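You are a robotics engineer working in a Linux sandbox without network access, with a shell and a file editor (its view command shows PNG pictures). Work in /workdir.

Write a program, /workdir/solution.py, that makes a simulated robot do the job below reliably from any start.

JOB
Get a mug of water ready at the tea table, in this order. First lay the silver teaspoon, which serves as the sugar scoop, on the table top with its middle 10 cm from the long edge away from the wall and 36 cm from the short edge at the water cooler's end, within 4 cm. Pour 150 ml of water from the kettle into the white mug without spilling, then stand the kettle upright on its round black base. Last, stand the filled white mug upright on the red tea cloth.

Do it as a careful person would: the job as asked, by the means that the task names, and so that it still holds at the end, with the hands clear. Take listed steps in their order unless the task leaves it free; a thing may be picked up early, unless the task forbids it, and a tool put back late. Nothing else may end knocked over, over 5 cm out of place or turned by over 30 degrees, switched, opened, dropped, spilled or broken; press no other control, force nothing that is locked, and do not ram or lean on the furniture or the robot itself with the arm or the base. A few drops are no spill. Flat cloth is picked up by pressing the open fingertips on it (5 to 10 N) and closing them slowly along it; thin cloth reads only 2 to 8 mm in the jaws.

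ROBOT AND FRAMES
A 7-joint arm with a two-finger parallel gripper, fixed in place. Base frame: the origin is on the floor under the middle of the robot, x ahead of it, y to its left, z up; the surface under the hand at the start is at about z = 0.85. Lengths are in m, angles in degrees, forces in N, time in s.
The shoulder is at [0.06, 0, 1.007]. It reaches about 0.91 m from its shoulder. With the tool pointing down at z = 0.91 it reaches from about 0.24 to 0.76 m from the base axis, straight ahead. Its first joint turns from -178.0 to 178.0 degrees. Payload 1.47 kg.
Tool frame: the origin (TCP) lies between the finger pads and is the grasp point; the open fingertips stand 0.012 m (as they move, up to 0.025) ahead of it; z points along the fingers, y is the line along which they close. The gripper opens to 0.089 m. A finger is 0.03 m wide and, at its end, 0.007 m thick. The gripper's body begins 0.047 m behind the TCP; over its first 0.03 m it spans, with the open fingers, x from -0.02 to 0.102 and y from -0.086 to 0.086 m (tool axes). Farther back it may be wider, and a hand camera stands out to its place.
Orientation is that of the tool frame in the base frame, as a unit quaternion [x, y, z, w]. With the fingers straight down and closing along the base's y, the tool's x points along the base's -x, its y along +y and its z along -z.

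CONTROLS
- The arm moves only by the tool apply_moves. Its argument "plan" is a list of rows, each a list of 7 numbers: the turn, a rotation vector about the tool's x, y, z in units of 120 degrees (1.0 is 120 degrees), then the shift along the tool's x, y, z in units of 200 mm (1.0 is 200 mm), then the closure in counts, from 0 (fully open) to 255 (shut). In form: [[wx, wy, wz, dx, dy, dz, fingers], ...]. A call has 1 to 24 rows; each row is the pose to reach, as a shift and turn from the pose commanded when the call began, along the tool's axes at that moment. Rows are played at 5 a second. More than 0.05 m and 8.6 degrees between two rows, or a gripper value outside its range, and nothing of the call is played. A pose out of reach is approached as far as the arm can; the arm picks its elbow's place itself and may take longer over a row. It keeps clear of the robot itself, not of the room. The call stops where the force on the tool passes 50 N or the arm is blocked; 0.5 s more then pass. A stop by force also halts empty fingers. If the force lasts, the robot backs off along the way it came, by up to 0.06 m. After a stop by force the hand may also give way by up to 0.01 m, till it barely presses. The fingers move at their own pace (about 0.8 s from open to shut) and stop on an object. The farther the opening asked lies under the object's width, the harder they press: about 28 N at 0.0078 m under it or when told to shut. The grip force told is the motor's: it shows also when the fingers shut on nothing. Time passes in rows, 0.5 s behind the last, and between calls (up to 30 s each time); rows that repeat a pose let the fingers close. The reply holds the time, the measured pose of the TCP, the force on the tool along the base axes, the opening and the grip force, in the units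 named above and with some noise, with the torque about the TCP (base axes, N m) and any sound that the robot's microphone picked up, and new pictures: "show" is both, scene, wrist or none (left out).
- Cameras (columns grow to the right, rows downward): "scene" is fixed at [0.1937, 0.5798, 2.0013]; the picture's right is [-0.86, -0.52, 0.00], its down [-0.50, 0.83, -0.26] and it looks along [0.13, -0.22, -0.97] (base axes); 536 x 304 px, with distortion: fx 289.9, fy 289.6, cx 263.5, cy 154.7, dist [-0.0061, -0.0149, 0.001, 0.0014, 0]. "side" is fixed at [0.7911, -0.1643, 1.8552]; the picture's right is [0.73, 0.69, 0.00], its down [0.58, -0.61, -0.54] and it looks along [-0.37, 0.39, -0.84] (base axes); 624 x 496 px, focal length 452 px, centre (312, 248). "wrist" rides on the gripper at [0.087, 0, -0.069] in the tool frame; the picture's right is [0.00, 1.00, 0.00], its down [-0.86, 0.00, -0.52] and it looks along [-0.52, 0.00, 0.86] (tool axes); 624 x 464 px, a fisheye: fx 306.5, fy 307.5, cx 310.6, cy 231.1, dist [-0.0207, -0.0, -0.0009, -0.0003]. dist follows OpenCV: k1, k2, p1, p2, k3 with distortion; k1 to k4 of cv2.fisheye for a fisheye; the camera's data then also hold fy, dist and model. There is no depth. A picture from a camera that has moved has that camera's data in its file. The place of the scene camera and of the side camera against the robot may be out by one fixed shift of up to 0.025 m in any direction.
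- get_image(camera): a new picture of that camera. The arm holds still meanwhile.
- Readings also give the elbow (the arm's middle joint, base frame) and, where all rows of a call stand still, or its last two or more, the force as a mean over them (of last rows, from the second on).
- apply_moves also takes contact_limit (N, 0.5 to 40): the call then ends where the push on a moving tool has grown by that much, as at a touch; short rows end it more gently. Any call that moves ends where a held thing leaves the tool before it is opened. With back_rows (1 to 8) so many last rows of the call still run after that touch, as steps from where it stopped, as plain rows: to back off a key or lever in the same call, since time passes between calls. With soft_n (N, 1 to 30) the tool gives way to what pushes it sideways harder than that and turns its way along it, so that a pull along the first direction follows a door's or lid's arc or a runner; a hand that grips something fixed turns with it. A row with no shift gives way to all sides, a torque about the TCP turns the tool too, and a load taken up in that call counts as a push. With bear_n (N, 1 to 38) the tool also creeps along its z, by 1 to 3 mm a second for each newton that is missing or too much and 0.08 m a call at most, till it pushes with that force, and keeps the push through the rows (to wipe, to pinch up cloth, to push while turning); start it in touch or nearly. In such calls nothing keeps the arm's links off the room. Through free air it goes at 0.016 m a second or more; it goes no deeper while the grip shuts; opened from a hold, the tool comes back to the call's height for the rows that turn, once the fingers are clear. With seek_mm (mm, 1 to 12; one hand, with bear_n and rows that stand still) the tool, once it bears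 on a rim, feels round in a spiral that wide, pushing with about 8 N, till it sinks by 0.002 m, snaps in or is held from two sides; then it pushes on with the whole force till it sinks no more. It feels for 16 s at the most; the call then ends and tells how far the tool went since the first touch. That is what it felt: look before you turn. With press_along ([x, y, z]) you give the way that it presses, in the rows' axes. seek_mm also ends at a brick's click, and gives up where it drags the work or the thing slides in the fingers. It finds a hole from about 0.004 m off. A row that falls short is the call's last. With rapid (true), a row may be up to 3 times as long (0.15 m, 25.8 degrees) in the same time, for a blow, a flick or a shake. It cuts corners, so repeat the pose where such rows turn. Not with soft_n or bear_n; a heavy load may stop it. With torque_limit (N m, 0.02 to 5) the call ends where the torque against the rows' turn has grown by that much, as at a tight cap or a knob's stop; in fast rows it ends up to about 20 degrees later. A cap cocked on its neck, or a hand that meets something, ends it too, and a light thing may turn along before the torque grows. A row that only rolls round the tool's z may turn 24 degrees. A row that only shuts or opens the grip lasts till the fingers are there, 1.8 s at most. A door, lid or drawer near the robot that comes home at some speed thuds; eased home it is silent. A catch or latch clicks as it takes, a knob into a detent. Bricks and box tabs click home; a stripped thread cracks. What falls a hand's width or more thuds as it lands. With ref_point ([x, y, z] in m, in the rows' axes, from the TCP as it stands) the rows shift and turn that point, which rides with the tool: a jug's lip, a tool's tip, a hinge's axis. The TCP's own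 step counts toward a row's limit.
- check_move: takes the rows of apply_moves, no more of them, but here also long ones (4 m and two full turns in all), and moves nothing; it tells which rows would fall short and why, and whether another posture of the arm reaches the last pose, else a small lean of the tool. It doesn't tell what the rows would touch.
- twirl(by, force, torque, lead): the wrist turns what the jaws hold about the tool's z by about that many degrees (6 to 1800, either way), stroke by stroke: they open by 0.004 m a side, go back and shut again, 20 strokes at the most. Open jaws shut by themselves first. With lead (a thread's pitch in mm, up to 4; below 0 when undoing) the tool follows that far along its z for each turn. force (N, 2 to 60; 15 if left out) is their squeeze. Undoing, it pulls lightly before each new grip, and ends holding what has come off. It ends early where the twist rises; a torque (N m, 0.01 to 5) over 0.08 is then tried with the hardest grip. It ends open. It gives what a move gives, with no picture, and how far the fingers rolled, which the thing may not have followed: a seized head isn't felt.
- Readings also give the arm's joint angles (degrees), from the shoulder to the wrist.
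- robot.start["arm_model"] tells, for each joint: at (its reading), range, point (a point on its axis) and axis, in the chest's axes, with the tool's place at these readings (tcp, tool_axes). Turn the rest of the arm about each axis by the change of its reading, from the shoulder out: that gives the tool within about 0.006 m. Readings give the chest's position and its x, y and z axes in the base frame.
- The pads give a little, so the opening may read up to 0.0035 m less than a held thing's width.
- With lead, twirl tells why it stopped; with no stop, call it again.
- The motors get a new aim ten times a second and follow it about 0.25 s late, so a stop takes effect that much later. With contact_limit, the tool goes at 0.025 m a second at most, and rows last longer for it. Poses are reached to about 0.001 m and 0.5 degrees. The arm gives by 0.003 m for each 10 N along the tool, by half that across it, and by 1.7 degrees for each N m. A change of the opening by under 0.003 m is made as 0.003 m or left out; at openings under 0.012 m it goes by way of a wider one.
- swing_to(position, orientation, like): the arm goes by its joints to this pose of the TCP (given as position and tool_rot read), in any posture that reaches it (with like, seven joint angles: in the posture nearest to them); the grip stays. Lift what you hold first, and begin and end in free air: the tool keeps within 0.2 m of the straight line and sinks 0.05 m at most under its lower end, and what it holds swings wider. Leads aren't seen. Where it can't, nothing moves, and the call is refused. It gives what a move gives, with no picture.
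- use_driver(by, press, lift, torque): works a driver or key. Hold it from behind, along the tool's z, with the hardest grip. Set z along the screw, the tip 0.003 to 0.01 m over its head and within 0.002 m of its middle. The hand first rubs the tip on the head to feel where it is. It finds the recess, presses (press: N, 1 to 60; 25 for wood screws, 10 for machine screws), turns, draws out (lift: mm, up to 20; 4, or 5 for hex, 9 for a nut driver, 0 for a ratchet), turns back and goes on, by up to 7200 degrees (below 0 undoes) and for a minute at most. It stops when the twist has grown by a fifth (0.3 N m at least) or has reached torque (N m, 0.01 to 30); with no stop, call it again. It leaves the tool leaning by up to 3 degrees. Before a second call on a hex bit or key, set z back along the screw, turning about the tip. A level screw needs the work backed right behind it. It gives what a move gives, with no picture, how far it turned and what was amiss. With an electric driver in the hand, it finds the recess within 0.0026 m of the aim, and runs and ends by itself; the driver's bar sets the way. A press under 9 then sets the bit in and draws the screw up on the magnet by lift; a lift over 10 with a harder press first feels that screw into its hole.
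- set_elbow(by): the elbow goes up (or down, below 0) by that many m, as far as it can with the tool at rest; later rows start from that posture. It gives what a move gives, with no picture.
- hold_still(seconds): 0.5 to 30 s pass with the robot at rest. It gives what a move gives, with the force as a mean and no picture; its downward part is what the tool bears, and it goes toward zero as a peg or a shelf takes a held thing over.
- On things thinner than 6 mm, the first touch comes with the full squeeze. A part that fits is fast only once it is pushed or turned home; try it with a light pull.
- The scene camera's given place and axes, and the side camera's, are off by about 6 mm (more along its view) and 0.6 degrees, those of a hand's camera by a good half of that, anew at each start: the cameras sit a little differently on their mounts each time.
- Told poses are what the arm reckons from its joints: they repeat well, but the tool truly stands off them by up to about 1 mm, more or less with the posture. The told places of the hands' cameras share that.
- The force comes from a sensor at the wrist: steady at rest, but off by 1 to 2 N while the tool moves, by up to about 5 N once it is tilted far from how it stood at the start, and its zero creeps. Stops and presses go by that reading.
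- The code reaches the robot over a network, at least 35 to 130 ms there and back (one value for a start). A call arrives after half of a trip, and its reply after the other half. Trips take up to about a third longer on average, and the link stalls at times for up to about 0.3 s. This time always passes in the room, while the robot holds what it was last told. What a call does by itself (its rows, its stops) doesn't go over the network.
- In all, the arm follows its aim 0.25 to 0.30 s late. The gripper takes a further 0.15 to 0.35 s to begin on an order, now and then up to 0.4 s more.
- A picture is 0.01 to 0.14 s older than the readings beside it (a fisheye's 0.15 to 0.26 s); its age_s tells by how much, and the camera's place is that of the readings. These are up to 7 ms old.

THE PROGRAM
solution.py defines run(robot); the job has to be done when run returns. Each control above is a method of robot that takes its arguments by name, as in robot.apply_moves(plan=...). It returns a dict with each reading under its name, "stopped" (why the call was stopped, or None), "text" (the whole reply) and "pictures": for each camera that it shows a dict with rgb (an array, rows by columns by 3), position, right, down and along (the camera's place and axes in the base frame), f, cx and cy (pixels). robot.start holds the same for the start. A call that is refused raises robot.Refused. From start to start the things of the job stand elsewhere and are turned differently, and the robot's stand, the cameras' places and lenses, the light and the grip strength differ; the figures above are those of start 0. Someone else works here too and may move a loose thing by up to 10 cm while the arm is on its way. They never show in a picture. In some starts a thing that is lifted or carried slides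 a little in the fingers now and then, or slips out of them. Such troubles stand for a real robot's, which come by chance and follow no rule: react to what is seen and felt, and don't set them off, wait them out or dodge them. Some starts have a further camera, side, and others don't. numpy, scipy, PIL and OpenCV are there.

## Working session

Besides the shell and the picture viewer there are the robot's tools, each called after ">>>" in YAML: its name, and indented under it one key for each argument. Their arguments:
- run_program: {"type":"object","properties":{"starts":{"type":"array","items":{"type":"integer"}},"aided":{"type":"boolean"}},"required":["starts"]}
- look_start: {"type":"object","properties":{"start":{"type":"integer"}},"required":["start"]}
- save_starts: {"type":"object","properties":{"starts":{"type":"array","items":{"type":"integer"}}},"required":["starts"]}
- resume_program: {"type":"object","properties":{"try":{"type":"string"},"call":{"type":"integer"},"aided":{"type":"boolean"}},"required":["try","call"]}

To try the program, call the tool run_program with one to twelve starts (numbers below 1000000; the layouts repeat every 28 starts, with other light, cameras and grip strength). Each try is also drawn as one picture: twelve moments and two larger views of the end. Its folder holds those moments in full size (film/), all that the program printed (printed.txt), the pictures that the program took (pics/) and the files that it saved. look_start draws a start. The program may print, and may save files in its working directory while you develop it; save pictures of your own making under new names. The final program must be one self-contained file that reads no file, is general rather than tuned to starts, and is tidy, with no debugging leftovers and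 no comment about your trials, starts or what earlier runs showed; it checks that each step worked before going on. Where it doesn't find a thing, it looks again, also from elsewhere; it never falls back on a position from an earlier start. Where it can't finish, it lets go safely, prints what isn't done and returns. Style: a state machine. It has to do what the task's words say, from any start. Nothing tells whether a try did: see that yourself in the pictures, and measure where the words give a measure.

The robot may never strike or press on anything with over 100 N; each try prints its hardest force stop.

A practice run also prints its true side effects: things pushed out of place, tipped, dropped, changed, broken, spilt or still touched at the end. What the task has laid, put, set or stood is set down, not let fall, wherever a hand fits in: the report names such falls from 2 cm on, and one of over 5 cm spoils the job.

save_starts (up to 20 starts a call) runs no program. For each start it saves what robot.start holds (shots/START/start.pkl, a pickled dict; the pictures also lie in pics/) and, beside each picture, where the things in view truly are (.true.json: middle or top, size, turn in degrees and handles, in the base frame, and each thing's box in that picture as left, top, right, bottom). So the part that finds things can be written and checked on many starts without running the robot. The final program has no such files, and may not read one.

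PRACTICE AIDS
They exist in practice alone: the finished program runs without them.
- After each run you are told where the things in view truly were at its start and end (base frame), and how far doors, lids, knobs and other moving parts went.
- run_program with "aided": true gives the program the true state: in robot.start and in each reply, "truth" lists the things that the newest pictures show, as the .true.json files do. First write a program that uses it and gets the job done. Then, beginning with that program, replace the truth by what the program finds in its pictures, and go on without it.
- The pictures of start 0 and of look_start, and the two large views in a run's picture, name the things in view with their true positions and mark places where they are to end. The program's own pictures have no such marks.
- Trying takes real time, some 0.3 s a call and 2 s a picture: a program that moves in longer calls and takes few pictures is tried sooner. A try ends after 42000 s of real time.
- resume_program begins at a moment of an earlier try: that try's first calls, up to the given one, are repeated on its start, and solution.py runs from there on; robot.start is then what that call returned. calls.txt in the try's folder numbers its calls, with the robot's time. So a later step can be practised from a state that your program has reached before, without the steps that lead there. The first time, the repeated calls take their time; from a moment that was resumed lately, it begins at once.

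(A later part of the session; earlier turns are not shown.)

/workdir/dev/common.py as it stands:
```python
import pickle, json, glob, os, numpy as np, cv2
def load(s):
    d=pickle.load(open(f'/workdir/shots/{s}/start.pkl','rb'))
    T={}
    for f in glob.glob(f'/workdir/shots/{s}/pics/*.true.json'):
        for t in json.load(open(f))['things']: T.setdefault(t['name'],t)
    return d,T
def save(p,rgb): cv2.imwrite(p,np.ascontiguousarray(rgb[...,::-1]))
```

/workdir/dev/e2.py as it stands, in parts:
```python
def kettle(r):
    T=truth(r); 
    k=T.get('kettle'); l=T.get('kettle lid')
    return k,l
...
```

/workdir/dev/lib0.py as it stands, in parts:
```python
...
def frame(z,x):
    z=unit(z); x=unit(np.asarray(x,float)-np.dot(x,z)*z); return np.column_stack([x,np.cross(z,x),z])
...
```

>>> run_program:
  starts: [1,2]

```text
start 1: the program ran to its end; ended at 470 s after 220 calls; force stops 0; side effects: none; picture: runs/007_start1/film.png
truly, at the start (base frame, m): teaspoon middle [0.562, 0.193, 0.951], turned -135.0 degrees; tea table top top [0.534, 0.322, 0.85], turned -45.0 degrees; kettle middle [0.521, 0.464, 0.948], turned -135.0 degrees; mug middle [0.549, 0.18, 0.897], turned -135.0 degrees; kettle base middle [0.29, 0.594, 0.861], turned -61.0 degrees; tea cloth middle [0.682, 0.042, 0.851], its own corners [[0.537, 0.054, 0.851], [0.692, -0.098, 0.851], [0.82, 0.028, 0.851], [0.665, 0.181, 0.851]], 100% lying open; kettle lid middle [0.541, 0.484, 1.049], turned to -0.0 degrees (shut 0.0, open 82.0); kettle switch middle [0.435, 0.516, 0.872], turned to -0.0 degrees (shut 0.0, open 14.0)
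truly, at the end (base frame, m): teaspoon middle [0.562, 0.193, 0.951], turned -135.0 degrees; tea table top top [0.534, 0.322, 0.85], turned -45.0 degrees; kettle middle [0.521, 0.464, 0.948], turned -135.0 degrees; mug middle [0.549, 0.18, 0.897], turned -135.0 degrees; kettle base middle [0.29, 0.594, 0.861], turned -61.0 degrees; tea cloth middle [0.682, 0.042, 0.851], its own corners [[0.537, 0.054, 0.851], [0.692, -0.098, 0.851], [0.82, 0.028, 0.851], [0.665, 0.181, 0.851]], 100% lying open; kettle lid middle [0.541, 0.484, 1.049], turned to -0.0 degrees (shut 0.0, open 82.0); kettle switch middle [0.435, 0.516, 0.872], turned to -0.0 degrees (shut 0.0, open 14.0)
truly, parts that move: kettle lid turns from 0 (shut) to 82 (open) degrees: -0 at the start, -0 to -0 on the way, -0 at the end; kettle switch turns from 0 (shut) to 14 (open) degrees: -0 at the start, -0 to -0 on the way, -0 at the end

start 2: the program ran to its end; ended at 462 s after 220 calls; force stops 0; side effects: none; picture: runs/007_start2/film.png
truly, at the start (base frame, m): teaspoon middle [0.434, 0.135, 0.951], turned -135.0 degrees; tea table top top [0.463, 0.322, 0.85], turned -45.0 degrees; kettle middle [0.393, 0.407, 0.948], turned -135.0 degrees; mug middle [0.421, 0.122, 0.897], turned -135.0 degrees; kettle base middle [0.116, 0.481, 0.861], turned -157.0 degrees; tea cloth middle [0.611, 0.042, 0.851], its own corners [[0.467, 0.054, 0.851], [0.621, -0.098, 0.851], [0.749, 0.028, 0.851], [0.595, 0.181, 0.851]], 100% lying open
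truly, at the end (base frame, m): teaspoon middle [0.434, 0.135, 0.951], turned -135.0 degrees; tea table top top [0.463, 0.322, 0.85], turned -45.0 degrees; kettle middle [0.393, 0.407, 0.948], turned -135.0 degrees; mug middle [0.421, 0.122, 0.897], turned -135.0 degrees; kettle base middle [0.116, 0.481, 0.861], turned -157.0 degrees; tea cloth middle [0.611, 0.042, 0.851], its own corners [[0.467, 0.054, 0.851], [0.621, -0.098, 0.851], [0.749, 0.028, 0.851], [0.595, 0.181, 0.851]], 100% lying open
```

```bash
cd /workdir; python3 - <<'E'
import numpy as np,glob
for f in sorted(glob.glob('runs/*/noise.npy')):
    D=np.load(f); print(f,np.diff(D[:,0]).mean())
    print(np.round(D[::8,3],2))
    for lag in (1,2,3,5,8,12,20,40,80): print(lag,np.round(np.sqrt(((D[lag:,1:]-D[:-lag,1:])**2).mean(0)),3))
E
```

```text
runs/007_start1/noise.npy 2.137442922374429
[ 0.01  0.06  0.08  0.13  0.09  0.16  0.14  0.15  0.15  0.15  0.18  0.15
  0.12  0.1   0.09  0.04  0.02  0.02  0.04  0.   -0.05 -0.03 -0.06 -0.05
  0.    0.02  0.05  0.06]
1 [0.016 0.016 0.017 0.026 0.031 0.007]
2 [0.02  0.02  0.021 0.028 0.029 0.008]
3 [0.023 0.023 0.024 0.027 0.03  0.007]
5 [0.029 0.027 0.029 0.027 0.033 0.008]
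8 [0.037 0.035 0.035 0.027 0.031 0.008]
12 [0.047 0.042 0.043 0.026 0.033 0.008]
20 [0.066 0.058 0.056 0.028 0.031 0.009]
40 [0.09  0.088 0.079 0.029 0.032 0.01 ]
80 [0.103 0.11  0.12  0.033 0.035 0.012]
runs/007_start2/noise.npy 2.1004566210045663
[-0.03  0.09  0.07  0.03  0.06  0.11  0.11  0.15  0.09  0.08  0.15  0.17
  0.16  0.17  0.18  0.16  0.15  0.14  0.17  0.14  0.2   0.18  0.2   0.2
  0.22  0.23  0.15  0.03]
1 [0.016 0.016 0.018 0.02  0.019 0.003]
2 [0.022 0.023 0.023 0.021 0.02  0.003]
3 [0.027 0.028 0.027 0.022 0.021 0.003]
5 [0.034 0.037 0.035 0.021 0.021 0.003]
8 [0.043 0.047 0.041 0.021 0.022 0.004]
12 [0.053 0.059 0.047 0.022 0.022 0.004]
20 [0.067 0.08  0.051 0.022 0.022 0.004]
40 [0.101 0.137 0.057 0.027 0.025 0.005]
80 [0.162 0.24  0.076 0.041 0.033 0.007]
```

```bash
mkdir -p /workdir/src; cd /workdir/src; cat > a_head.py <<'E'
"""Get a mug of water ready at the tea table.

A state machine lays the teaspoon down, pours 150 ml from the kettle into the white mug, stands
the kettle on its base and stands the mug on the tea cloth.

Things are found by fitting their outlines in the hand camera's pictures. Moves are chosen from
candidates that are checked for reach and for clearance. The kettle is too heavy for a plain pinch
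of its handle, so it is taken from the side, with one finger through the loop. The water is
metered by weight.

Units are m, rad, N and s. Points are in the robot's base frame unless said otherwise.
"""
import copy
import itertools
from collections import Counter, namedtuple
from enum import Enum, auto

import cv2
import numpy as np
from scipy.optimize import least_squares
from scipy.spatial.transform import Rotation

DEG = np.pi / 180
UP = np.array([0.0, 0.0, 1.0])

# The job.
SPOON_FROM_FRONT, SPOON_FROM_COOLER = 0.10, 0.36
WATER_ML = 150.0
ML_PER_N = 1000 / 9.81

# The furniture, in the table's frame: x away from the cooler, y toward the wall.
TABLE_Z = 0.85
TABLE_HALF = np.array([0.46, 0.225])
WALL_Y = 0.238
COOLER_X, COOLER_Y = -0.50, -0.10

# The things, each in its own frame: the origin under its middle, x toward its handle or bowl.
MUG_R, MUG_H = 0.039, 0.095
JAR_R, JAR_H = 0.055, 0.19
BASE_R, BASE_H, BASE_SEAT = 0.0895, 0.023, 0.019
KETTLE_R, LID_R, LID_H = 0.078, 0.059, 0.199
LIP = np.array([-0.082, 0.0, 0.196])
SPOON_HALF, SPOON_NECK_H, SPOON_SAG = 0.07, 0.009, 0.003

# The hand, in the tool's frame.
FULL_OPENING = 0.089
CAMERA_AT = np.array([0.087, 0.0, -0.069])
CAMERA_TILT = 31.1 * DEG


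class Setback(Exception):
    """A step did not work out."""


# ---------------------------------------------------------------------------------------------
# Geometry
# ---------------------------------------------------------------------------------------------

def unit(v):
    v = np.asarray(v, float)
    return v / (np.linalg.norm(v, axis=-1, keepdims=True) + 1e-12)


def wrap(angle):
    return (angle + np.pi) % (2 * np.pi) - np.pi


def heading(angle):
    """Level unit vectors at these azimuths."""
    return np.stack([np.cos(angle), np.sin(angle), np.zeros_like(angle)], -1)


def ring(radius, z, count):
    return radius * heading(np.arange(count) * 2 * np.pi / count) + z * UP


def turn(vector):
    return Rotation.from_rotvec(vector).as_matrix()


def turn_of(matrix):
    return Rotation.from_matrix(matrix).as_rotvec()


def axes(z, x):
    """The orientation with this z axis and its x axis as near to x as can be."""
    z = unit(z)
    x = unit(np.asarray(x, float) - np.dot(x, z) * z)
    return np.column_stack([x, np.cross(z, x), z])


class Pose:
    """A place p and an orientation R. With @ it acts on another pose or on points."""

    def __init__(self, p=(0, 0, 0), R=None):
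        self.p = np.array(p, float)
        self.R = np.eye(3) if R is None else np.array(R, float)

    @classmethod
    def upright(cls, x, y, yaw=0.0, z=TABLE_Z):
        return cls([x, y, z], turn(UP * yaw))

    def __matmul__(self, other):
        if isinstance(other, Pose):
            return Pose(self.p + self.R @ other.p, self.R @ other.R)
        return np.asarray(other, float) @ self.R.T + self.p

    def inverse(self):
        return Pose(-self.R.T @ self.p, self.R.T)

    def shifted(self, by):
        return Pose(self.p + by, self.R)

    def backed(self, by):
        return self.shifted(-by * self.R[:, 2])

    def at_height(self, z):
        return Pose([self.p[0], self.p[1], z], self.R)

    @property
    def yaw(self):
        return np.arctan2(self.R[1, 0], self.R[0, 0])

    @property
    def tilt(self):
        return np.arccos(np.clip(self.R[2, 2], -1, 1))


def apart(a, b):
    """The level distance between two poses."""
    return np.linalg.norm(a.p[:2] - b.p[:2])


def twist(a, b):
    """The turn about the vertical from pose a to pose b."""
    q = Rotation.from_matrix(b.R @ a.R.T).as_quat()
    return wrap(2 * np.arctan2(q[2], q[3]))


def between(a, b, steps, spin=None):
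    """Poses on the straight way from a to b, without a, turning by spin about the vertical."""
    spin = twist(a, b) if spin is None else spin
    part = np.arange(1, steps + 1)[:, None] / steps
    rest = turn_of(turn(-UP * spin) @ b.R @ a.R.T)
    turns = turn(part * spin * UP) @ turn(part * rest) @ a.R
    return [Pose(p, R) for p, R in zip(a.p + part * (b.p - a.p), turns)]

E
cat > c_plan.py <<'E'

# ---------------------------------------------------------------------------------------------
# Reach and clearance
# ---------------------------------------------------------------------------------------------

class Kinematics:
    """The arm as a chain of turning joints, worked out for many postures at once."""

    def __init__(self, start):
        model, chest = start["arm_model"], np.array(start["chest position"])
        self.home = np.radians(model["at"])
        self.range = np.radians(model["range"])
        self.points = np.array(model["point"]) + chest
        self.axes = unit(model["axis"])
        self.cross = np.cross(np.eye(3)[None], self.axes[:, None])
        self.tool = Pose(np.array(model["tcp"]) + chest, np.array(model["tool_axes"]).T)
        self.shoulder = self.points[0]

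    def forward(self, q):
        """The tool's places and orientations, and the joints' points and axes."""
        R, p = np.tile(np.eye(3), (len(q), 1, 1)), np.zeros((len(q), 3))
        points, directions = [], []
        for j, angle in enumerate((q - self.home).T[:, :, None, None]):
            points.append(p + R @ self.points[j])
            directions.append(R @ self.axes[j])
            k = self.cross[j]
            R = R @ (np.eye(3) + np.sin(angle) * k + (1 - np.cos(angle)) * (k @ k))
            p = points[-1] - R @ self.points[j]
        return p + R @ self.tool.p, R @ self.tool.R, np.stack(points, 1), np.stack(directions, 1)

    def solve(self, q, places, turns, rounds):
        """Postures near q for these tool poses, how far they miss, and their joints' points."""
        for _ in range(rounds):
            p, R, points, directions = self.forward(q)
            error = np.hstack([places - p, 0.3 * turn_of(turns @ R.transpose(0, 2, 1))])
            J_t = np.concatenate([np.cross(directions, p[:, None] - points), 0.3 * directions], 2)
            J = J_t.transpose(0, 2, 1)
            inverse = J_t @ np.linalg.inv(J @ J_t + 2e-4 * np.eye(6))
            ease = (-q * [0, 0, 0.06, 0, 0.02, 0, 0])[..., None]
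            step = (inverse @ (error[..., None] - J @ ease) + ease)[..., 0]
            q = q + step / np.maximum(1, np.abs(step).max(1, keepdims=True) / 0.4)
        return q, np.linalg.norm(error, axis=1), points

    def postures(self, poses):
        """Elbow-up postures for these tool poses."""
        places, turns = np.array([a.p for a in poses]), np.array([a.R for a in poses])
        wrists = places - 0.2 * turns[:, :, 2] - self.shoulder
        q = np.tile(np.radians([0, -5, 0, 105, 0, 70, 0]), (len(poses), 1))
        q[:, 0] = np.arctan2(wrists[:, 1], wrists[:, 0])
        left = Rotation.from_matrix(self.forward(q)[1].transpose(0, 2, 1) @ turns).as_quat()
        q[:, 6] = wrap(2 * np.arctan2(left[:, 2], left[:, 3]))
        q = self.solve(q, places, turns, 20)[0]
        q[:, 6] = wrap(q[:, 6])
        return q

    def slack(self, q):
        """How far each posture is from a joint's limit and from the stretched arm."""
        limits = np.minimum(q - self.range[:, 0], self.range[:, 1] - q).min(1)
        return np.minimum(limits, q[:, 3] - 22 * DEG)


def fingertip(opening):
    """How far the fingertips stand ahead of the TCP."""
    return 0.025 - 0.013 * (opening / FULL_OPENING) ** 2


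def hand_balls(opening):
    """The hand with its camera and the wrist as balls (x, y, z, radius) in the tool's frame."""
    half, tip = opening / 2, fingertip(opening)
    balls = [(*CAMERA_AT, 0.024), (0.068, 0, -0.10, 0.012), (0.048, 0, -0.125, 0.014)]
    balls += [(0, 0, z, 0.045) for z in (-0.17, -0.21, -0.25)]
    for side in (-1, 1):
        balls += [(x, side * (half + 0.005), tip - back, 0.007)
                  for x in (-0.009, 0.009) for back in (0.007, 0.022, 0.037)]
        balls += [(0, side * (half + 0.022), tip - 0.055, 0.018),
                  (0, side * (0.6 * half + 0.036), -0.062, 0.016)]
        balls += [(0, side * y, z, r) for y, z, r in
                  ((0.026, -0.07, 0.025), (0.022, -0.10, 0.032), (0.014, -0.13, 0.038))]
    return np.array(balls)


def balls_of(points, radius):
    return np.column_stack([points, np.full(len(points), radius)])


def placed(pose, balls):
    return np.column_stack([pose @ balls[:, :3], balls[:, 3]])


KETTLE_HANDLE = balls_of([(x, 0, z) for x, z in (
    (0.07, 0.178), (0.09, 0.177), (0.11, 0.17), (0.119, 0.15), (0.12, 0.13), (0.121, 0.11),
    (0.122, 0.09), (0.123, 0.07), (0.12, 0.05), (0.10, 0.045))], 0.014)
KETTLE_FITTINGS = np.array([
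    (-0.072, 0, 0.188, 0.011), (-0.06, 0, 0.172, 0.012), (-0.016, 0, 0.214, 0.014),
    (0.044, -0.076, 0.022, 0.009), (0.055, -0.095, 0.025, 0.016)])
KETTLE_SHELL = np.vstack([KETTLE_HANDLE, KETTLE_FITTINGS] + [
    balls_of(ring(r, z, count), 0) for r, z, count in
    ((0.04, 0, 6), (KETTLE_R, 0, 20), (0.076, 0.05, 14), (0.071, 0.10, 14), (0.065, 0.15, 14),
     (0.06, 0.204, 12))])
MUG_HANDLE = np.array([(0.052, 0, 0.076, 0.01), (0.066, 0, 0.056, 0.013), (0.052, 0, 0.034, 0.01)])
MUG_SHELL = np.vstack([MUG_HANDLE] + [balls_of(ring(MUG_R, z, 14), 0) for z in (0, 0.05, MUG_H)])
SPOON_SHELL = np.array([(x, 0, 0.008, 0.006) for x in np.arange(-0.066, 0.02, 0.014)]
                       + [(0.038, 0, 0.008, 0.014), (0.056, 0, 0.01, 0.014)])
NO_LOAD = np.zeros((0, 4))


class Obstacles:
    """The room and the things in it. The parts named in without are left out."""

    def __init__(self, world, without=()):
        self.to_table = world.table.inverse()
        self.top = "table" not in without
        self.cones, balls = [], [NO_LOAD]
        shapes = {"kettle": (KETTLE_R + 0.002, LID_R + 0.002, 0.206, KETTLE_FITTINGS),
                  "mug": (MUG_R, MUG_R, MUG_H, MUG_HANDLE),
                  "base": (BASE_R, BASE_R, BASE_H, NO_LOAD)}
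        for name, (foot, head, height, extras) in shapes.items():
            pose = getattr(world, name)
            if name not in without:
                self.cones.append((pose.p, foot, head, height))
                balls.append(placed(pose, extras))
        for pose, is_mug in world.others:
            radius, height = (MUG_R, MUG_H) if is_mug else (JAR_R, JAR_H)
            self.cones.append((pose.p, radius, radius, height))
            balls.append(placed(pose, MUG_HANDLE if is_mug else NO_LOAD))
        if "kettle" not in without and "handle" not in without:
            balls.append(placed(world.kettle, KETTLE_HANDLE))
        if "spoon" not in without:
            balls.append(placed(world.spoon, SPOON_SHELL))
        self.balls = np.vstack(balls)

    def clearance(self, centres, radii):
        """The least gap between balls (..., n, 3) and the obstacles."""
        x, y, z = np.moveaxis(self.to_table @ centres, -1, 0)
        gap = np.minimum(WALL_Y - y, corner_gap(x - COOLER_X, COOLER_Y - y))
        if self.top:
            gap = np.minimum(gap, 2 * corner_gap(z, -TABLE_HALF[1] - y) - radii)
        for foot_at, foot, head, height in self.cones:
            dx, dy, dz = np.moveaxis(centres - foot_at, -1, 0)
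            radius = foot + (head - foot) * np.clip(dz / height, 0, 1)
            gap = np.minimum(gap, corner_gap(np.hypot(dx, dy) - radius, dz - height))
        square = (centres ** 2).sum(-1)
        for ball in self.balls:
            away = np.sqrt(np.abs(square - 2 * centres @ ball[:3] + ball[:3] @ ball[:3]))
            gap = np.minimum(gap, away - ball[3])
        return (gap - radii).min(-1)


def corner_gap(a, b):
    """The signed distance to the region where both a and b are below zero."""
    return np.where((a > 0) & (b > 0), np.hypot(a, b), np.maximum(a, b))


# ---------------------------------------------------------------------------------------------
# Choosing moves
# ---------------------------------------------------------------------------------------------

SPOON_OPENING, LOOP_OPENING, PINCH_OPENING = 0.028, 0.046, 0.05
CARRY_HEIGHT = 0.13
LOOP_APPROACH = 0.075
LIP_BEHIND, LIP_ABOVE = 0.020, 0.018
STEEPEST_POUR = 92 * DEG
LEAST_ROOM = 0.008

Choice = namedtuple("Choice", "merit room posture plan")
NO_CHOICE = Choice(-np.inf, -np.inf, None, None)


def best_of(rooms, costs, postures, plans, enough=0.035):
    """The plan with most room, less its cost. Room beyond enough earns nothing."""
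    merits = np.where(rooms > LEAST_ROOM, np.minimum(rooms, enough) - costs, -np.inf)
    i = int(np.argmax(merits))
    return Choice(merits[i], rooms[i], postures[i], plans[i]) if merits[i] > -np.inf else NO_CHOICE


def loop_grip(side, slope):
    """The tool in the kettle's frame when it takes the handle's bar from one side."""
    R = axes([0, -side * np.cos(slope), -np.sin(slope)], UP)
    return Pose([0.119, 0, 0.138], turn([0, -3 * DEG, 0]) @ R)


def down_grip(at, lean, way):
    """A grip from above, closing along y, leaning toward x, with the camera at x times way."""
    return Pose(at, axes([-np.sin(lean), 0, -np.cos(lean)], [way, 0, 0]))


def pouring_pose(mug, yaw, tilt):
    """The kettle tilted over the mug, as low as its foot allows, with its handle toward yaw."""
    R = turn(UP * yaw) @ turn([0, -tilt, 0])
    height = max(MUG_H + LIP_ABOVE, LIP[2] * np.cos(tilt) + np.interp(
        tilt, [0, 30 * DEG, 68 * DEG], [CARRY_HEIGHT, 0.10, 0.04]))
    return Pose(mug.p + LIP_BEHIND * heading(yaw) + height * UP - R @ LIP, R)


class Planner:
    def __init__(self, kinematics, world):
        self.kin, self.world = kinematics, world

    def rate(self, paths, opening, obstacles, posture=None, load=NO_LOAD):
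        """For tool paths of equal length: the room that each leaves, and its last posture.

        A path that comes near the end of the arm's reach counts as leaving little room.
        """
        places = np.array([[a.p for a in path] for path in paths])
        turns = np.array([[a.R for a in path] for path in paths])
        q = (self.kin.postures([path[0] for path in paths]) if posture is None
             else np.broadcast_to(posture, (len(paths), 7)))
        balls = np.vstack([hand_balls(opening), load])
        radii = np.r_[balls[:, 3], 0.055, 0.055, 0.06]
        rooms = np.full(len(paths), np.inf)
        for p, R in zip(places.swapaxes(0, 1), turns.swapaxes(0, 1)):
            q, miss, joints = self.kin.solve(q, p, R, 5)
            wrist, elbow = joints[:, 5:6], joints[:, 3:4]
            forearm = wrist + np.array([0, 0.3, 0.6])[:, None] * (elbow - wrist)
            centres = np.hstack([p[:, None] + balls[:, :3] @ R.transpose(0, 2, 1), forearm])
            own = np.linalg.norm((centres[:, :-3] - self.kin.shoulder)[..., :2], axis=-1).min(1)
            rooms = np.min([rooms, obstacles.clearance(centres, radii), own - 0.14,
                            np.where(miss < 0.003, 0.1 * self.kin.slack(q), -1)], 0)
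        return rooms, q

    def way_to(self, start, posture, goal, opening, obstacles, load=NO_LOAD):
        """A free path of the tool to goal: straight if that leaves room, else over a high point."""
        end = self.kin.postures([goal])[0]
        inward = unit((self.kin.shoulder - (start.p + goal.p) / 2) * [1, 1, 0])
        paths, costs = [], []
        for level, pull, extra in itertools.product((None, 0.22, 0.30, 0.38), (0, 0.1), (0, 1)):
            spin = twist(start, goal)
            spin -= extra * np.copysign(2 * np.pi, spin)
            ends = [a if level is None else a.at_height(max(a.p[2], TABLE_Z + level))
                    for a in (start, goal)]
            across = [a.shifted(pull * inward * np.sin(np.pi * (i + 1) / 20))
                      for i, a in enumerate(between(*ends, 20, spin))]
            paths.append(between(start, ends[0], 4) + across + between(ends[1], goal, 4))
            costs.append(0.01 * (level or 0) + 0.02 * pull + 0.001 * abs(spin))
        rooms, q = self.rate(paths, opening, obstacles, posture, load)
        costs = np.array(costs) + 0.1 * (np.abs(q[:, 6] - end[6]) > np.pi)
        return best_of(rooms, costs, q, paths, enough=0.03)

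    def view(self, target, distances, slopes, azimuths, posture, count=1):
        """Tool poses from which the hand camera looks at target, the handiest first."""
        poses, costs = [], []
        for (i, distance), (j, slope), azimuth in itertools.product(
                enumerate(distances), enumerate(slopes), azimuths):
            ahead, pitch = heading(azimuth), slope - CAMERA_TILT
            R = axes(ahead * np.cos(pitch) - UP * np.sin(pitch), ahead + UP)
            along = ahead * np.cos(slope) - UP * np.sin(slope)
            poses.append(Pose(target - distance * along - R @ CAMERA_AT, R))
            costs.append(0.004 * (i + j))
        rooms, q = self.rate([[a] for a in poses], FULL_OPENING, Obstacles(self.world))
        merits = np.minimum(rooms, 0.05) - costs - 0.003 * np.abs(q - posture).max(1)
        return [poses[i] for i in np.argsort(-merits) if rooms[i] > 0.02][:count]

    def spoon_place(self, grip, world=None):
        """Where and how turned to lay the spoon, held with this grip. The plan is its pose."""
        world = world or self.world
        offsets = np.vstack([[0, 0, 0], ring(0.011, 0, 6), ring(0.022, 0, 10)])
        places = [Pose(world.spoon_goal + offset, turn(UP * yaw))
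                  for offset in offsets for yaw in np.arange(-180, 180, 15) * DEG]
        paths = [[(a @ grip).shifted(UP * h) for h in (0.12, 0.06, 0)] for a in places]
        load = placed(grip.inverse(), SPOON_SHELL)
        rooms, q = self.rate(paths, SPOON_OPENING, Obstacles(world, ("spoon", "table")), None, load)
        costs = [0.6 * np.linalg.norm(a.p - world.spoon_goal)
                 + 0.002 * abs(wrap(a.yaw - world.spoon.yaw)) for a in places]
        return best_of(rooms, np.array(costs), q, places, enough=0.025)

    def spoon_grip(self, world=None):
        """How to take the spoon so that it can be laid down. The plan is the grip."""
        world, best = world or self.world, NO_CHOICE
        obstacles = Obstacles(world, ("spoon", "table", "mug") if world.spoon_on_mug
                              else ("spoon", "table"))
        for lean, way in itertools.product(np.array([0, 14, -14]) * DEG, (-1, 1)):
            tips = Pose([0, 0, 0.0005 + 0.015 * abs(np.sin(lean))], down_grip(UP, lean, way).R)
            grip = tips.backed(fingertip(0))
            path = [(world.spoon @ grip).backed(d) for d in (0.09, 0.04, 0)]
            (room,), _ = self.rate([path], SPOON_OPENING, obstacles)
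            if room > LEAST_ROOM:
                place = self.spoon_place(grip, world)
                merit = min(place.merit, room) - 0.02 * abs(lean) - 0.001 * way
                if merit > best.merit:
                    best = Choice(merit, min(room, place.room), None, grip)
                if best.merit > 0.02:
                    break
        return best

    def pour(self, kettle, grip, posture, world=None):
        """From which side to pour with the lifted kettle. The plan is (yaw, the kettle's path)."""
        world = world or self.world
        spins = np.arange(-195, 196, 15) * DEG
        plans, paths = [], []
        for spin in spins:
            yaw = kettle.yaw + spin
            way = between(kettle, pouring_pose(world.mug, yaw, 0), 14, spin)
            tilting = [pouring_pose(world.mug, yaw, t) for t in np.linspace(0, STEEPEST_POUR, 11)]
            plans.append((yaw, way))
            paths.append([a @ grip for a in way + tilting + tilting[-3::-2]])
        rooms, q = self.rate(paths, 0.024, Obstacles(world, ("kettle", "mug")), posture,
                             placed(grip.inverse(), KETTLE_SHELL))
        return best_of(rooms, 0.003 * np.abs(spins), q, plans)

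    def seat(self, kettle, grip, posture, world=None):
        """How to bring the lifted kettle onto its base. The plan is the kettle's path above it."""
        world = world or self.world
        plans, paths, costs = [], [], []
        for spin, bow in itertools.product(np.arange(-210, 211, 15) * DEG, (0, 0.06)):
            seated = Pose(world.base.p + BASE_SEAT * UP, turn(UP * (kettle.yaw + spin)))
            above = seated.at_height(TABLE_Z + CARRY_HEIGHT)
            way = [a.shifted(bow * np.sin(np.pi * (i + 1) / 14) * world.table.R[:, 0])
                   for i, a in enumerate(between(kettle, above, 14, spin))]
            plans.append(way)
            paths.append([a @ grip for a in way + between(above, seated, 3)])
            costs.append(0.003 * abs(spin) + 0.02 * bow)
        obstacles = Obstacles(world, ("kettle", "base", "table"))
        rooms, q = self.rate(paths, LOOP_OPENING, obstacles, posture,
                             placed(grip.inverse(), KETTLE_SHELL))
        leave, _ = self.rate([[path[-1].backed(LOOP_APPROACH)] for path in paths],
                             LOOP_OPENING, obstacles, q)
        return best_of(np.minimum(rooms, leave), np.array(costs), q, plans)

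    def kettle_grip(self, world=None):
        """How to take the kettle so that it can pour and reach its base. The plan is the grip."""
        world, best = world or self.world, NO_CHOICE
        lifted = world.kettle.at_height(TABLE_Z + CARRY_HEIGHT)
        for slope, side in itertools.product(np.array([30, 38]) * DEG, (1, -1)):
            if slope > 31 * DEG and best.room > 0.015:
                break
            grip = loop_grip(side, slope)
            taken = world.kettle @ grip
            path = [taken.backed(LOOP_APPROACH), taken] + between(taken, lifted @ grip, 3)
            (room,), (q,) = self.rate([path], LOOP_OPENING, Obstacles(world, ("kettle",)))
            pour = self.pour(lifted, grip, q, world) if room > LEAST_ROOM else NO_CHOICE
            if pour.plan is not None:
                seat = self.seat(pour.plan[1][-1], grip, pour.posture, world)
                merit = min(room, pour.merit, seat.merit) + 0.2 * (pour.merit + seat.merit)
                if merit > best.merit:
                    best = Choice(merit, min(room, pour.room, seat.room), q, grip)
        return best

    def kettle_shift(self, spoon_to_lay):
        """How to slide the kettle, by the top of its handle, to where the job can be done.

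        The plan is (the grip, the kettle's path).
        """
        world, start, best = self.world, self.world.kettle, NO_CHOICE
        things = Obstacles(world, ("kettle", "table"))
        steps = np.arange(-0.15, 0.151, 0.03)
        moves = sorted(itertools.product(steps, steps, np.arange(-180, 181, 30) * DEG),
                       key=lambda m: np.hypot(m[0], m[1]) + 0.04 * abs(m[2]))
        least = min(0.01, things.clearance(start @ KETTLE_SHELL[:, :3], KETTLE_SHELL[:, 3]) - 0.001)
        grips = [down_grip([0.105, 0, 0.176], lean * DEG, way)
                 for lean, way in ((20, -1), (40, -1), (0, 1), (-15, 1), (-30, 1))]
        tried = []
        for dx, dy, spin in moves[1:]:
            end = Pose(start.p + world.table.R @ [dx, dy, 0], turn(UP * (start.yaw + spin)))
            if (np.any(np.abs((world.table.inverse() @ end.p)[:2]) > TABLE_HALF - KETTLE_R - 0.02)
                    or any(apart(end, a) < 0.05 and abs(wrap(end.yaw - a.yaw)) < 0.1 for a in tried)):
                continue
            gap = things.clearance(end @ KETTLE_SHELL[:, :3], KETTLE_SHELL[:, 3])
            crowding = np.linalg.norm(end @ KETTLE_SHELL[:, :3] - world.spoon_goal, axis=1).min()
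            if gap < 0.025 or (spoon_to_lay and crowding < 0.085):
                continue
            halfway = Pose(end.p, start.R)
            for way in (between(start, end, 12, spin),
                        between(start, halfway, 4) + between(halfway, end, 8, spin)):
                shells = np.array([a @ KETTLE_SHELL[:, :3] for a in way])
                if things.clearance(shells, KETTLE_SHELL[:, 3]).min() > least:
                    break
            else:
                continue
            tried.append(end)
            paths = [[(start @ g).backed(0.07)] + [a @ g for a in [start] + way]
                     + [(end @ g).backed(0.07)] for g in grips]
            rooms, q = self.rate(paths, PINCH_OPENING, things)
            pinch = best_of(rooms, 0.001 * np.arange(len(grips)), q, grips)
            if pinch.plan is None:
                continue
            after = copy.copy(world)
            after.kettle = end
            room = min(pinch.room, self.kettle_grip(after).room)
            if spoon_to_lay and room > LEAST_ROOM:
                room = min(room, self.spoon_grip(after).room)
            if room > max(best.room, LEAST_ROOM):
                best = Choice(room, room, None, (pinch.plan, way))
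            if best.room > 0.02 or (best.plan is not None and len(tried) > 25):
                break
        return best

    def mug_grip(self):
        """How to take the mug round its body and carry it to the cloth. The plan is the grip."""
        world = self.world
        angles = np.array([0, 20, -20, 40, -40, 180, 160, -160, 140, -140]) * DEG
        grips = [Pose(R=turn(UP * a)) @ down_grip(UP * (MUG_H - 0.022), 0, -1) for a in angles]
        paths = [[(world.mug @ g).backed(d) for d in (0.1, 0.05, 0)] for g in grips]
        rooms, q = self.rate(paths, FULL_OPENING, Obstacles(world, ("mug",)))
        rooms = np.minimum(rooms, [self.mug_place(g).room for g in grips])
        return best_of(rooms, 0.01 * np.abs(np.sin(angles)) + 0.002 * np.abs(q[:, 6]), q, grips)

    def mug_place(self, grip):
        """How turned to stand the held mug on the cloth. The plan is its pose."""
        world = self.world
        spins = np.arange(-90, 91, 15) * DEG
        places = [Pose(world.cloth.p + offset, turn(UP * (world.mug.yaw + spin)))
                  for offset in np.vstack([[0, 0, 0], ring(0.025, 0, 6)]) for spin in spins]
        rooms, q = self.rate([[(a @ grip).backed(d) for d in (0.08, 0)] for a in places],
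                             FULL_OPENING, Obstacles(world, ("mug", "table")), None,
                             placed(grip.inverse(), MUG_SHELL))
        costs = [0.5 * apart(a, world.cloth) + 0.004 * abs(wrap(a.yaw - world.mug.yaw))
                 for a in places]
        return best_of(rooms, np.array(costs), q, places, enough=0.025)

E
cat > w_world.py <<'E'

class World:
    """Where the things are, as last seen. others holds (pose, is a mug) for the bystanders."""

    def __init__(self):
        self.table = self.spoon = self.mug = self.kettle = self.base = self.cloth = None
        self.others = []

    @property
    def spoon_goal(self):
        return self.table @ [SPOON_FROM_COOLER - TABLE_HALF[0], SPOON_FROM_FRONT - TABLE_HALF[1], 0]

    @property
    def spoon_on_mug(self):
        return self.spoon.p[2] > TABLE_Z + MUG_H / 2

E
cd ../dev; cat > tp.py <<'E'
from common import *
import time,sys
exec(''.join(open('/workdir/src/'+f).read() for f in ['a_head.py','w_world.py','c_plan.py']))
def tworld(T):
    w=World(); t=T['tea table top']; w.table=Pose.upright(*t['top'][:2],t['yaw']*DEG)
    def mk(n,off,z=TABLE_Z):
        o=T[n]; y=o.get('yaw',0)*DEG; c=np.array(o['centre'])-off*heading(y); return Pose.upright(c[0],c[1],y,z)
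    w.kettle=mk('kettle',0.0276); w.mug=mk('mug',0.019); w.base=mk('kettle base',0); w.cloth=mk('tea cloth',0); w.spoon=mk('teaspoon',0,0.942)
    w.others=[(w.table@Pose.upright(-0.025,0.147,-90*DEG,0),True),(w.table@Pose.upright(0.099,0.120,20*DEG,0),True),(w.table@Pose.upright(0.36,0.125,0,0),False)]
    return w
if __name__=='__main__':
  for s in [int(x) for x in sys.argv[1:]] or range(28):
    d,T=load(s); w=tworld(T); P=Planner(Kinematics(d),w); t0=time.time()
    sg=P.spoon_grip(); out='%d spoon %.3f'%(s,sg.room)
    if sg.plan is not None:
        pl=P.spoon_place(sg.plan).plan; out+=' z%s off %.3f yaw %.0f'%(np.round(sg.plan.R[0,[0,2]],1),np.linalg.norm(pl.p-w.spoon_goal),pl.yaw/DEG)
    kg=P.kettle_grip(); out+=' | kettle %.3f'%kg.room
    if kg.plan is not None:
        l=w.kettle.at_height(TABLE_Z+CARRY_HEIGHT); po=P.pour(l,kg.plan,kg.posture); se=P.seat(po.plan[1][-1],kg.plan,po.posture)
        out+=' z%s pour %.3f %.0f seat %.3f %.0f'%(np.round(kg.plan.R[1:,2],2),po.room,po.plan[0]/DEG,se.room,se.plan[-1].yaw/DEG)
    out+=' | mug %.3f  %.1fs'%(P.mug_grip().room,time.time()-t0)
    if min(sg.room,kg.room)<0.012:
        sh=P.kettle_shift(True); out+='\n    shift %.3f'%sh.room
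        if sh.plan: e=sh.plan[1][-1]; out+=' %s %.0f grip %s %.1fs'%(np.round(w.table.R.T@(e.p-w.kettle.p),2),e.yaw/DEG,np.round(sh.plan[0].R[0,[0,2]],2),time.time()-t0)
    print(out,flush=True)
E
python3 tp.py
```

```text
0 spoon 0.027 z[-1. -0.] off 0.000 yaw -135 | kettle 0.017 z[-0.79 -0.61] pour 0.019 -225 seat 0.017 -120 | mug 0.017  1.6s
1 spoon 0.033 z[-1. -0.] off 0.000 yaw -165 | kettle 0.019 z[-0.87 -0.5 ] pour 0.019 -225 seat 0.038 -120 | mug 0.017  1.4s
2 spoon 0.024 z[ 1.  -0.2] off 0.022 yaw -165 | kettle 0.018 z[-0.87 -0.5 ] pour 0.018 -240 seat 0.037 150 | mug 0.017  2.0s
3 spoon 0.043 z[-1. -0.] off 0.000 yaw -150 | kettle 0.020 z[-0.79 -0.61] pour 0.020 -225 seat 0.036 -105 | mug 0.018  1.4s
4 spoon 0.034 z[-1. -0.] off 0.000 yaw -165 | kettle 0.015 z[ 0.87 -0.5 ] pour 0.017 -45 seat 0.015 -30 | mug 0.017  1.3s
5 spoon 0.035 z[-1. -0.] off 0.000 yaw -165 | kettle 0.020 z[-0.87 -0.5 ] pour 0.020 -225 seat 0.026 180 | mug 0.018  1.2s
6 spoon 0.027 z[-1. -0.] off 0.000 yaw -150 | kettle 0.018 z[ 0.87 -0.5 ] pour 0.018 -30 seat 0.024 -75 | mug 0.017  1.5s
7 spoon 0.040 z[-1. -0.] off 0.000 yaw -150 | kettle 0.018 z[ 0.87 -0.5 ] pour 0.018 -30 seat 0.021 -60 | mug 0.017  1.6s
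8 spoon 0.025 z[ 1.  -0.2] off 0.011 yaw -75 | kettle 0.018 z[-0.87 -0.5 ] pour 0.018 -240 seat 0.035 165 | mug 0.017  2.5s
9 spoon 0.027 z[ 1.  -0.2] off 0.022 yaw -165 | kettle 0.019 z[-0.87 -0.5 ] pour 0.019 -225 seat 0.033 -120 | mug 0.017  2.5s
10 spoon 0.026 z[-1. -0.] off 0.000 yaw -150 | kettle 0.019 z[-0.87 -0.5 ] pour 0.019 -225 seat 0.024 180 | mug 0.017  1.8s
11 spoon 0.032 z[-1. -0.] off 0.000 yaw -150 | kettle 0.019 z[-0.87 -0.5 ] pour 0.019 -225 seat 0.021 180 | mug 0.017  1.5s
12 spoon 0.030 z[-1. -0.] off 0.000 yaw -150 | kettle -inf | mug 0.018  1.8s
    shift -inf
13 spoon 0.039 z[-1. -0.] off 0.000 yaw -135 | kettle -inf | mug 0.017  0.6s
    shift -inf
14 spoon 0.037 z[-1. -0.] off 0.000 yaw -135 | kettle 0.019 z[-0.79 -0.61] pour 0.019 -225 seat 0.036 -105 | mug 0.017  1.3s
15 spoon 0.021 z[-1.  -0.2] off 0.022 yaw -135 | kettle 0.015 z[ 0.79 -0.61] pour 0.015 -34 seat 0.016 -34 | mug 0.017  1.8s
16 spoon 0.057 z[-1. -0.] off 0.000 yaw -135 | kettle 0.015 z[ 0.79 -0.61] pour 0.015 -57 seat 0.015 -57 | mug 0.017  1.6s
17 spoon 0.040 z[-1. -0.] off 0.000 yaw -150 | kettle 0.020 z[-0.79 -0.61] pour 0.020 -225 seat 0.030 -105 | mug 0.018  2.0s
18 spoon 0.026 z[ 1.  -0.2] off 0.022 yaw -165 | kettle 0.018 z[-0.87 -0.5 ] pour 0.018 -240 seat 0.031 -120 | mug 0.017  2.4s
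19 spoon 0.042 z[-1. -0.] off 0.000 yaw -135 | kettle 0.019 z[-0.87 -0.5 ] pour 0.019 -225 seat 0.027 -120 | mug 0.017  1.2s
20 spoon 0.020 z[ 1.  -0.2] off 0.011 yaw -165 | kettle 0.019 z[-0.87 -0.5 ] pour 0.019 -225 seat 0.035 -120 | mug 0.017  2.5s
21 spoon 0.032 z[-1. -0.] off 0.000 yaw -165 | kettle 0.019 z[-0.87 -0.5 ] pour 0.019 -225 seat 0.037 -120 | mug 0.017  1.6s
22 spoon 0.037 z[-1. -0.] off 0.000 yaw -165 | kettle 0.019 z[-0.87 -0.5 ] pour 0.019 -225 seat 0.037 -135 | mug 0.017  1.1s
23 spoon 0.039 z[-1. -0.] off 0.000 yaw -135 | kettle 0.019 z[-0.79 -0.61] pour 0.019 -225 seat 0.036 -105 | mug 0.017  1.6s
24 spoon 0.028 z[-1. -0.] off 0.000 yaw -165 | kettle 0.019 z[-0.87 -0.5 ] pour 0.019 -225 seat 0.033 -135 | mug 0.017  1.7s
25 spoon 0.026 z[ 1.  -0.2] off 0.011 yaw -75 | kettle 0.020 z[-0.87 -0.5 ] pour 0.020 -225 seat 0.037 -120 | mug 0.018  2.7s
26 spoon -inf | kettle 0.015 z[ 0.87 -0.5 ] pour 0.015 -54 seat 0.016 -54 | mug 0.018  1.5s
    shift 0.019 [-0.    0.12  0.  ] 96 grip [0.87 0.5 ] 9.1s
27 spoon 0.037 z[-1. -0.] off 0.000 yaw -135 | kettle 0.020 z[-0.79 -0.61] pour 0.020 -225 seat 0.036 -105 | mug 0.018  1.8s
```

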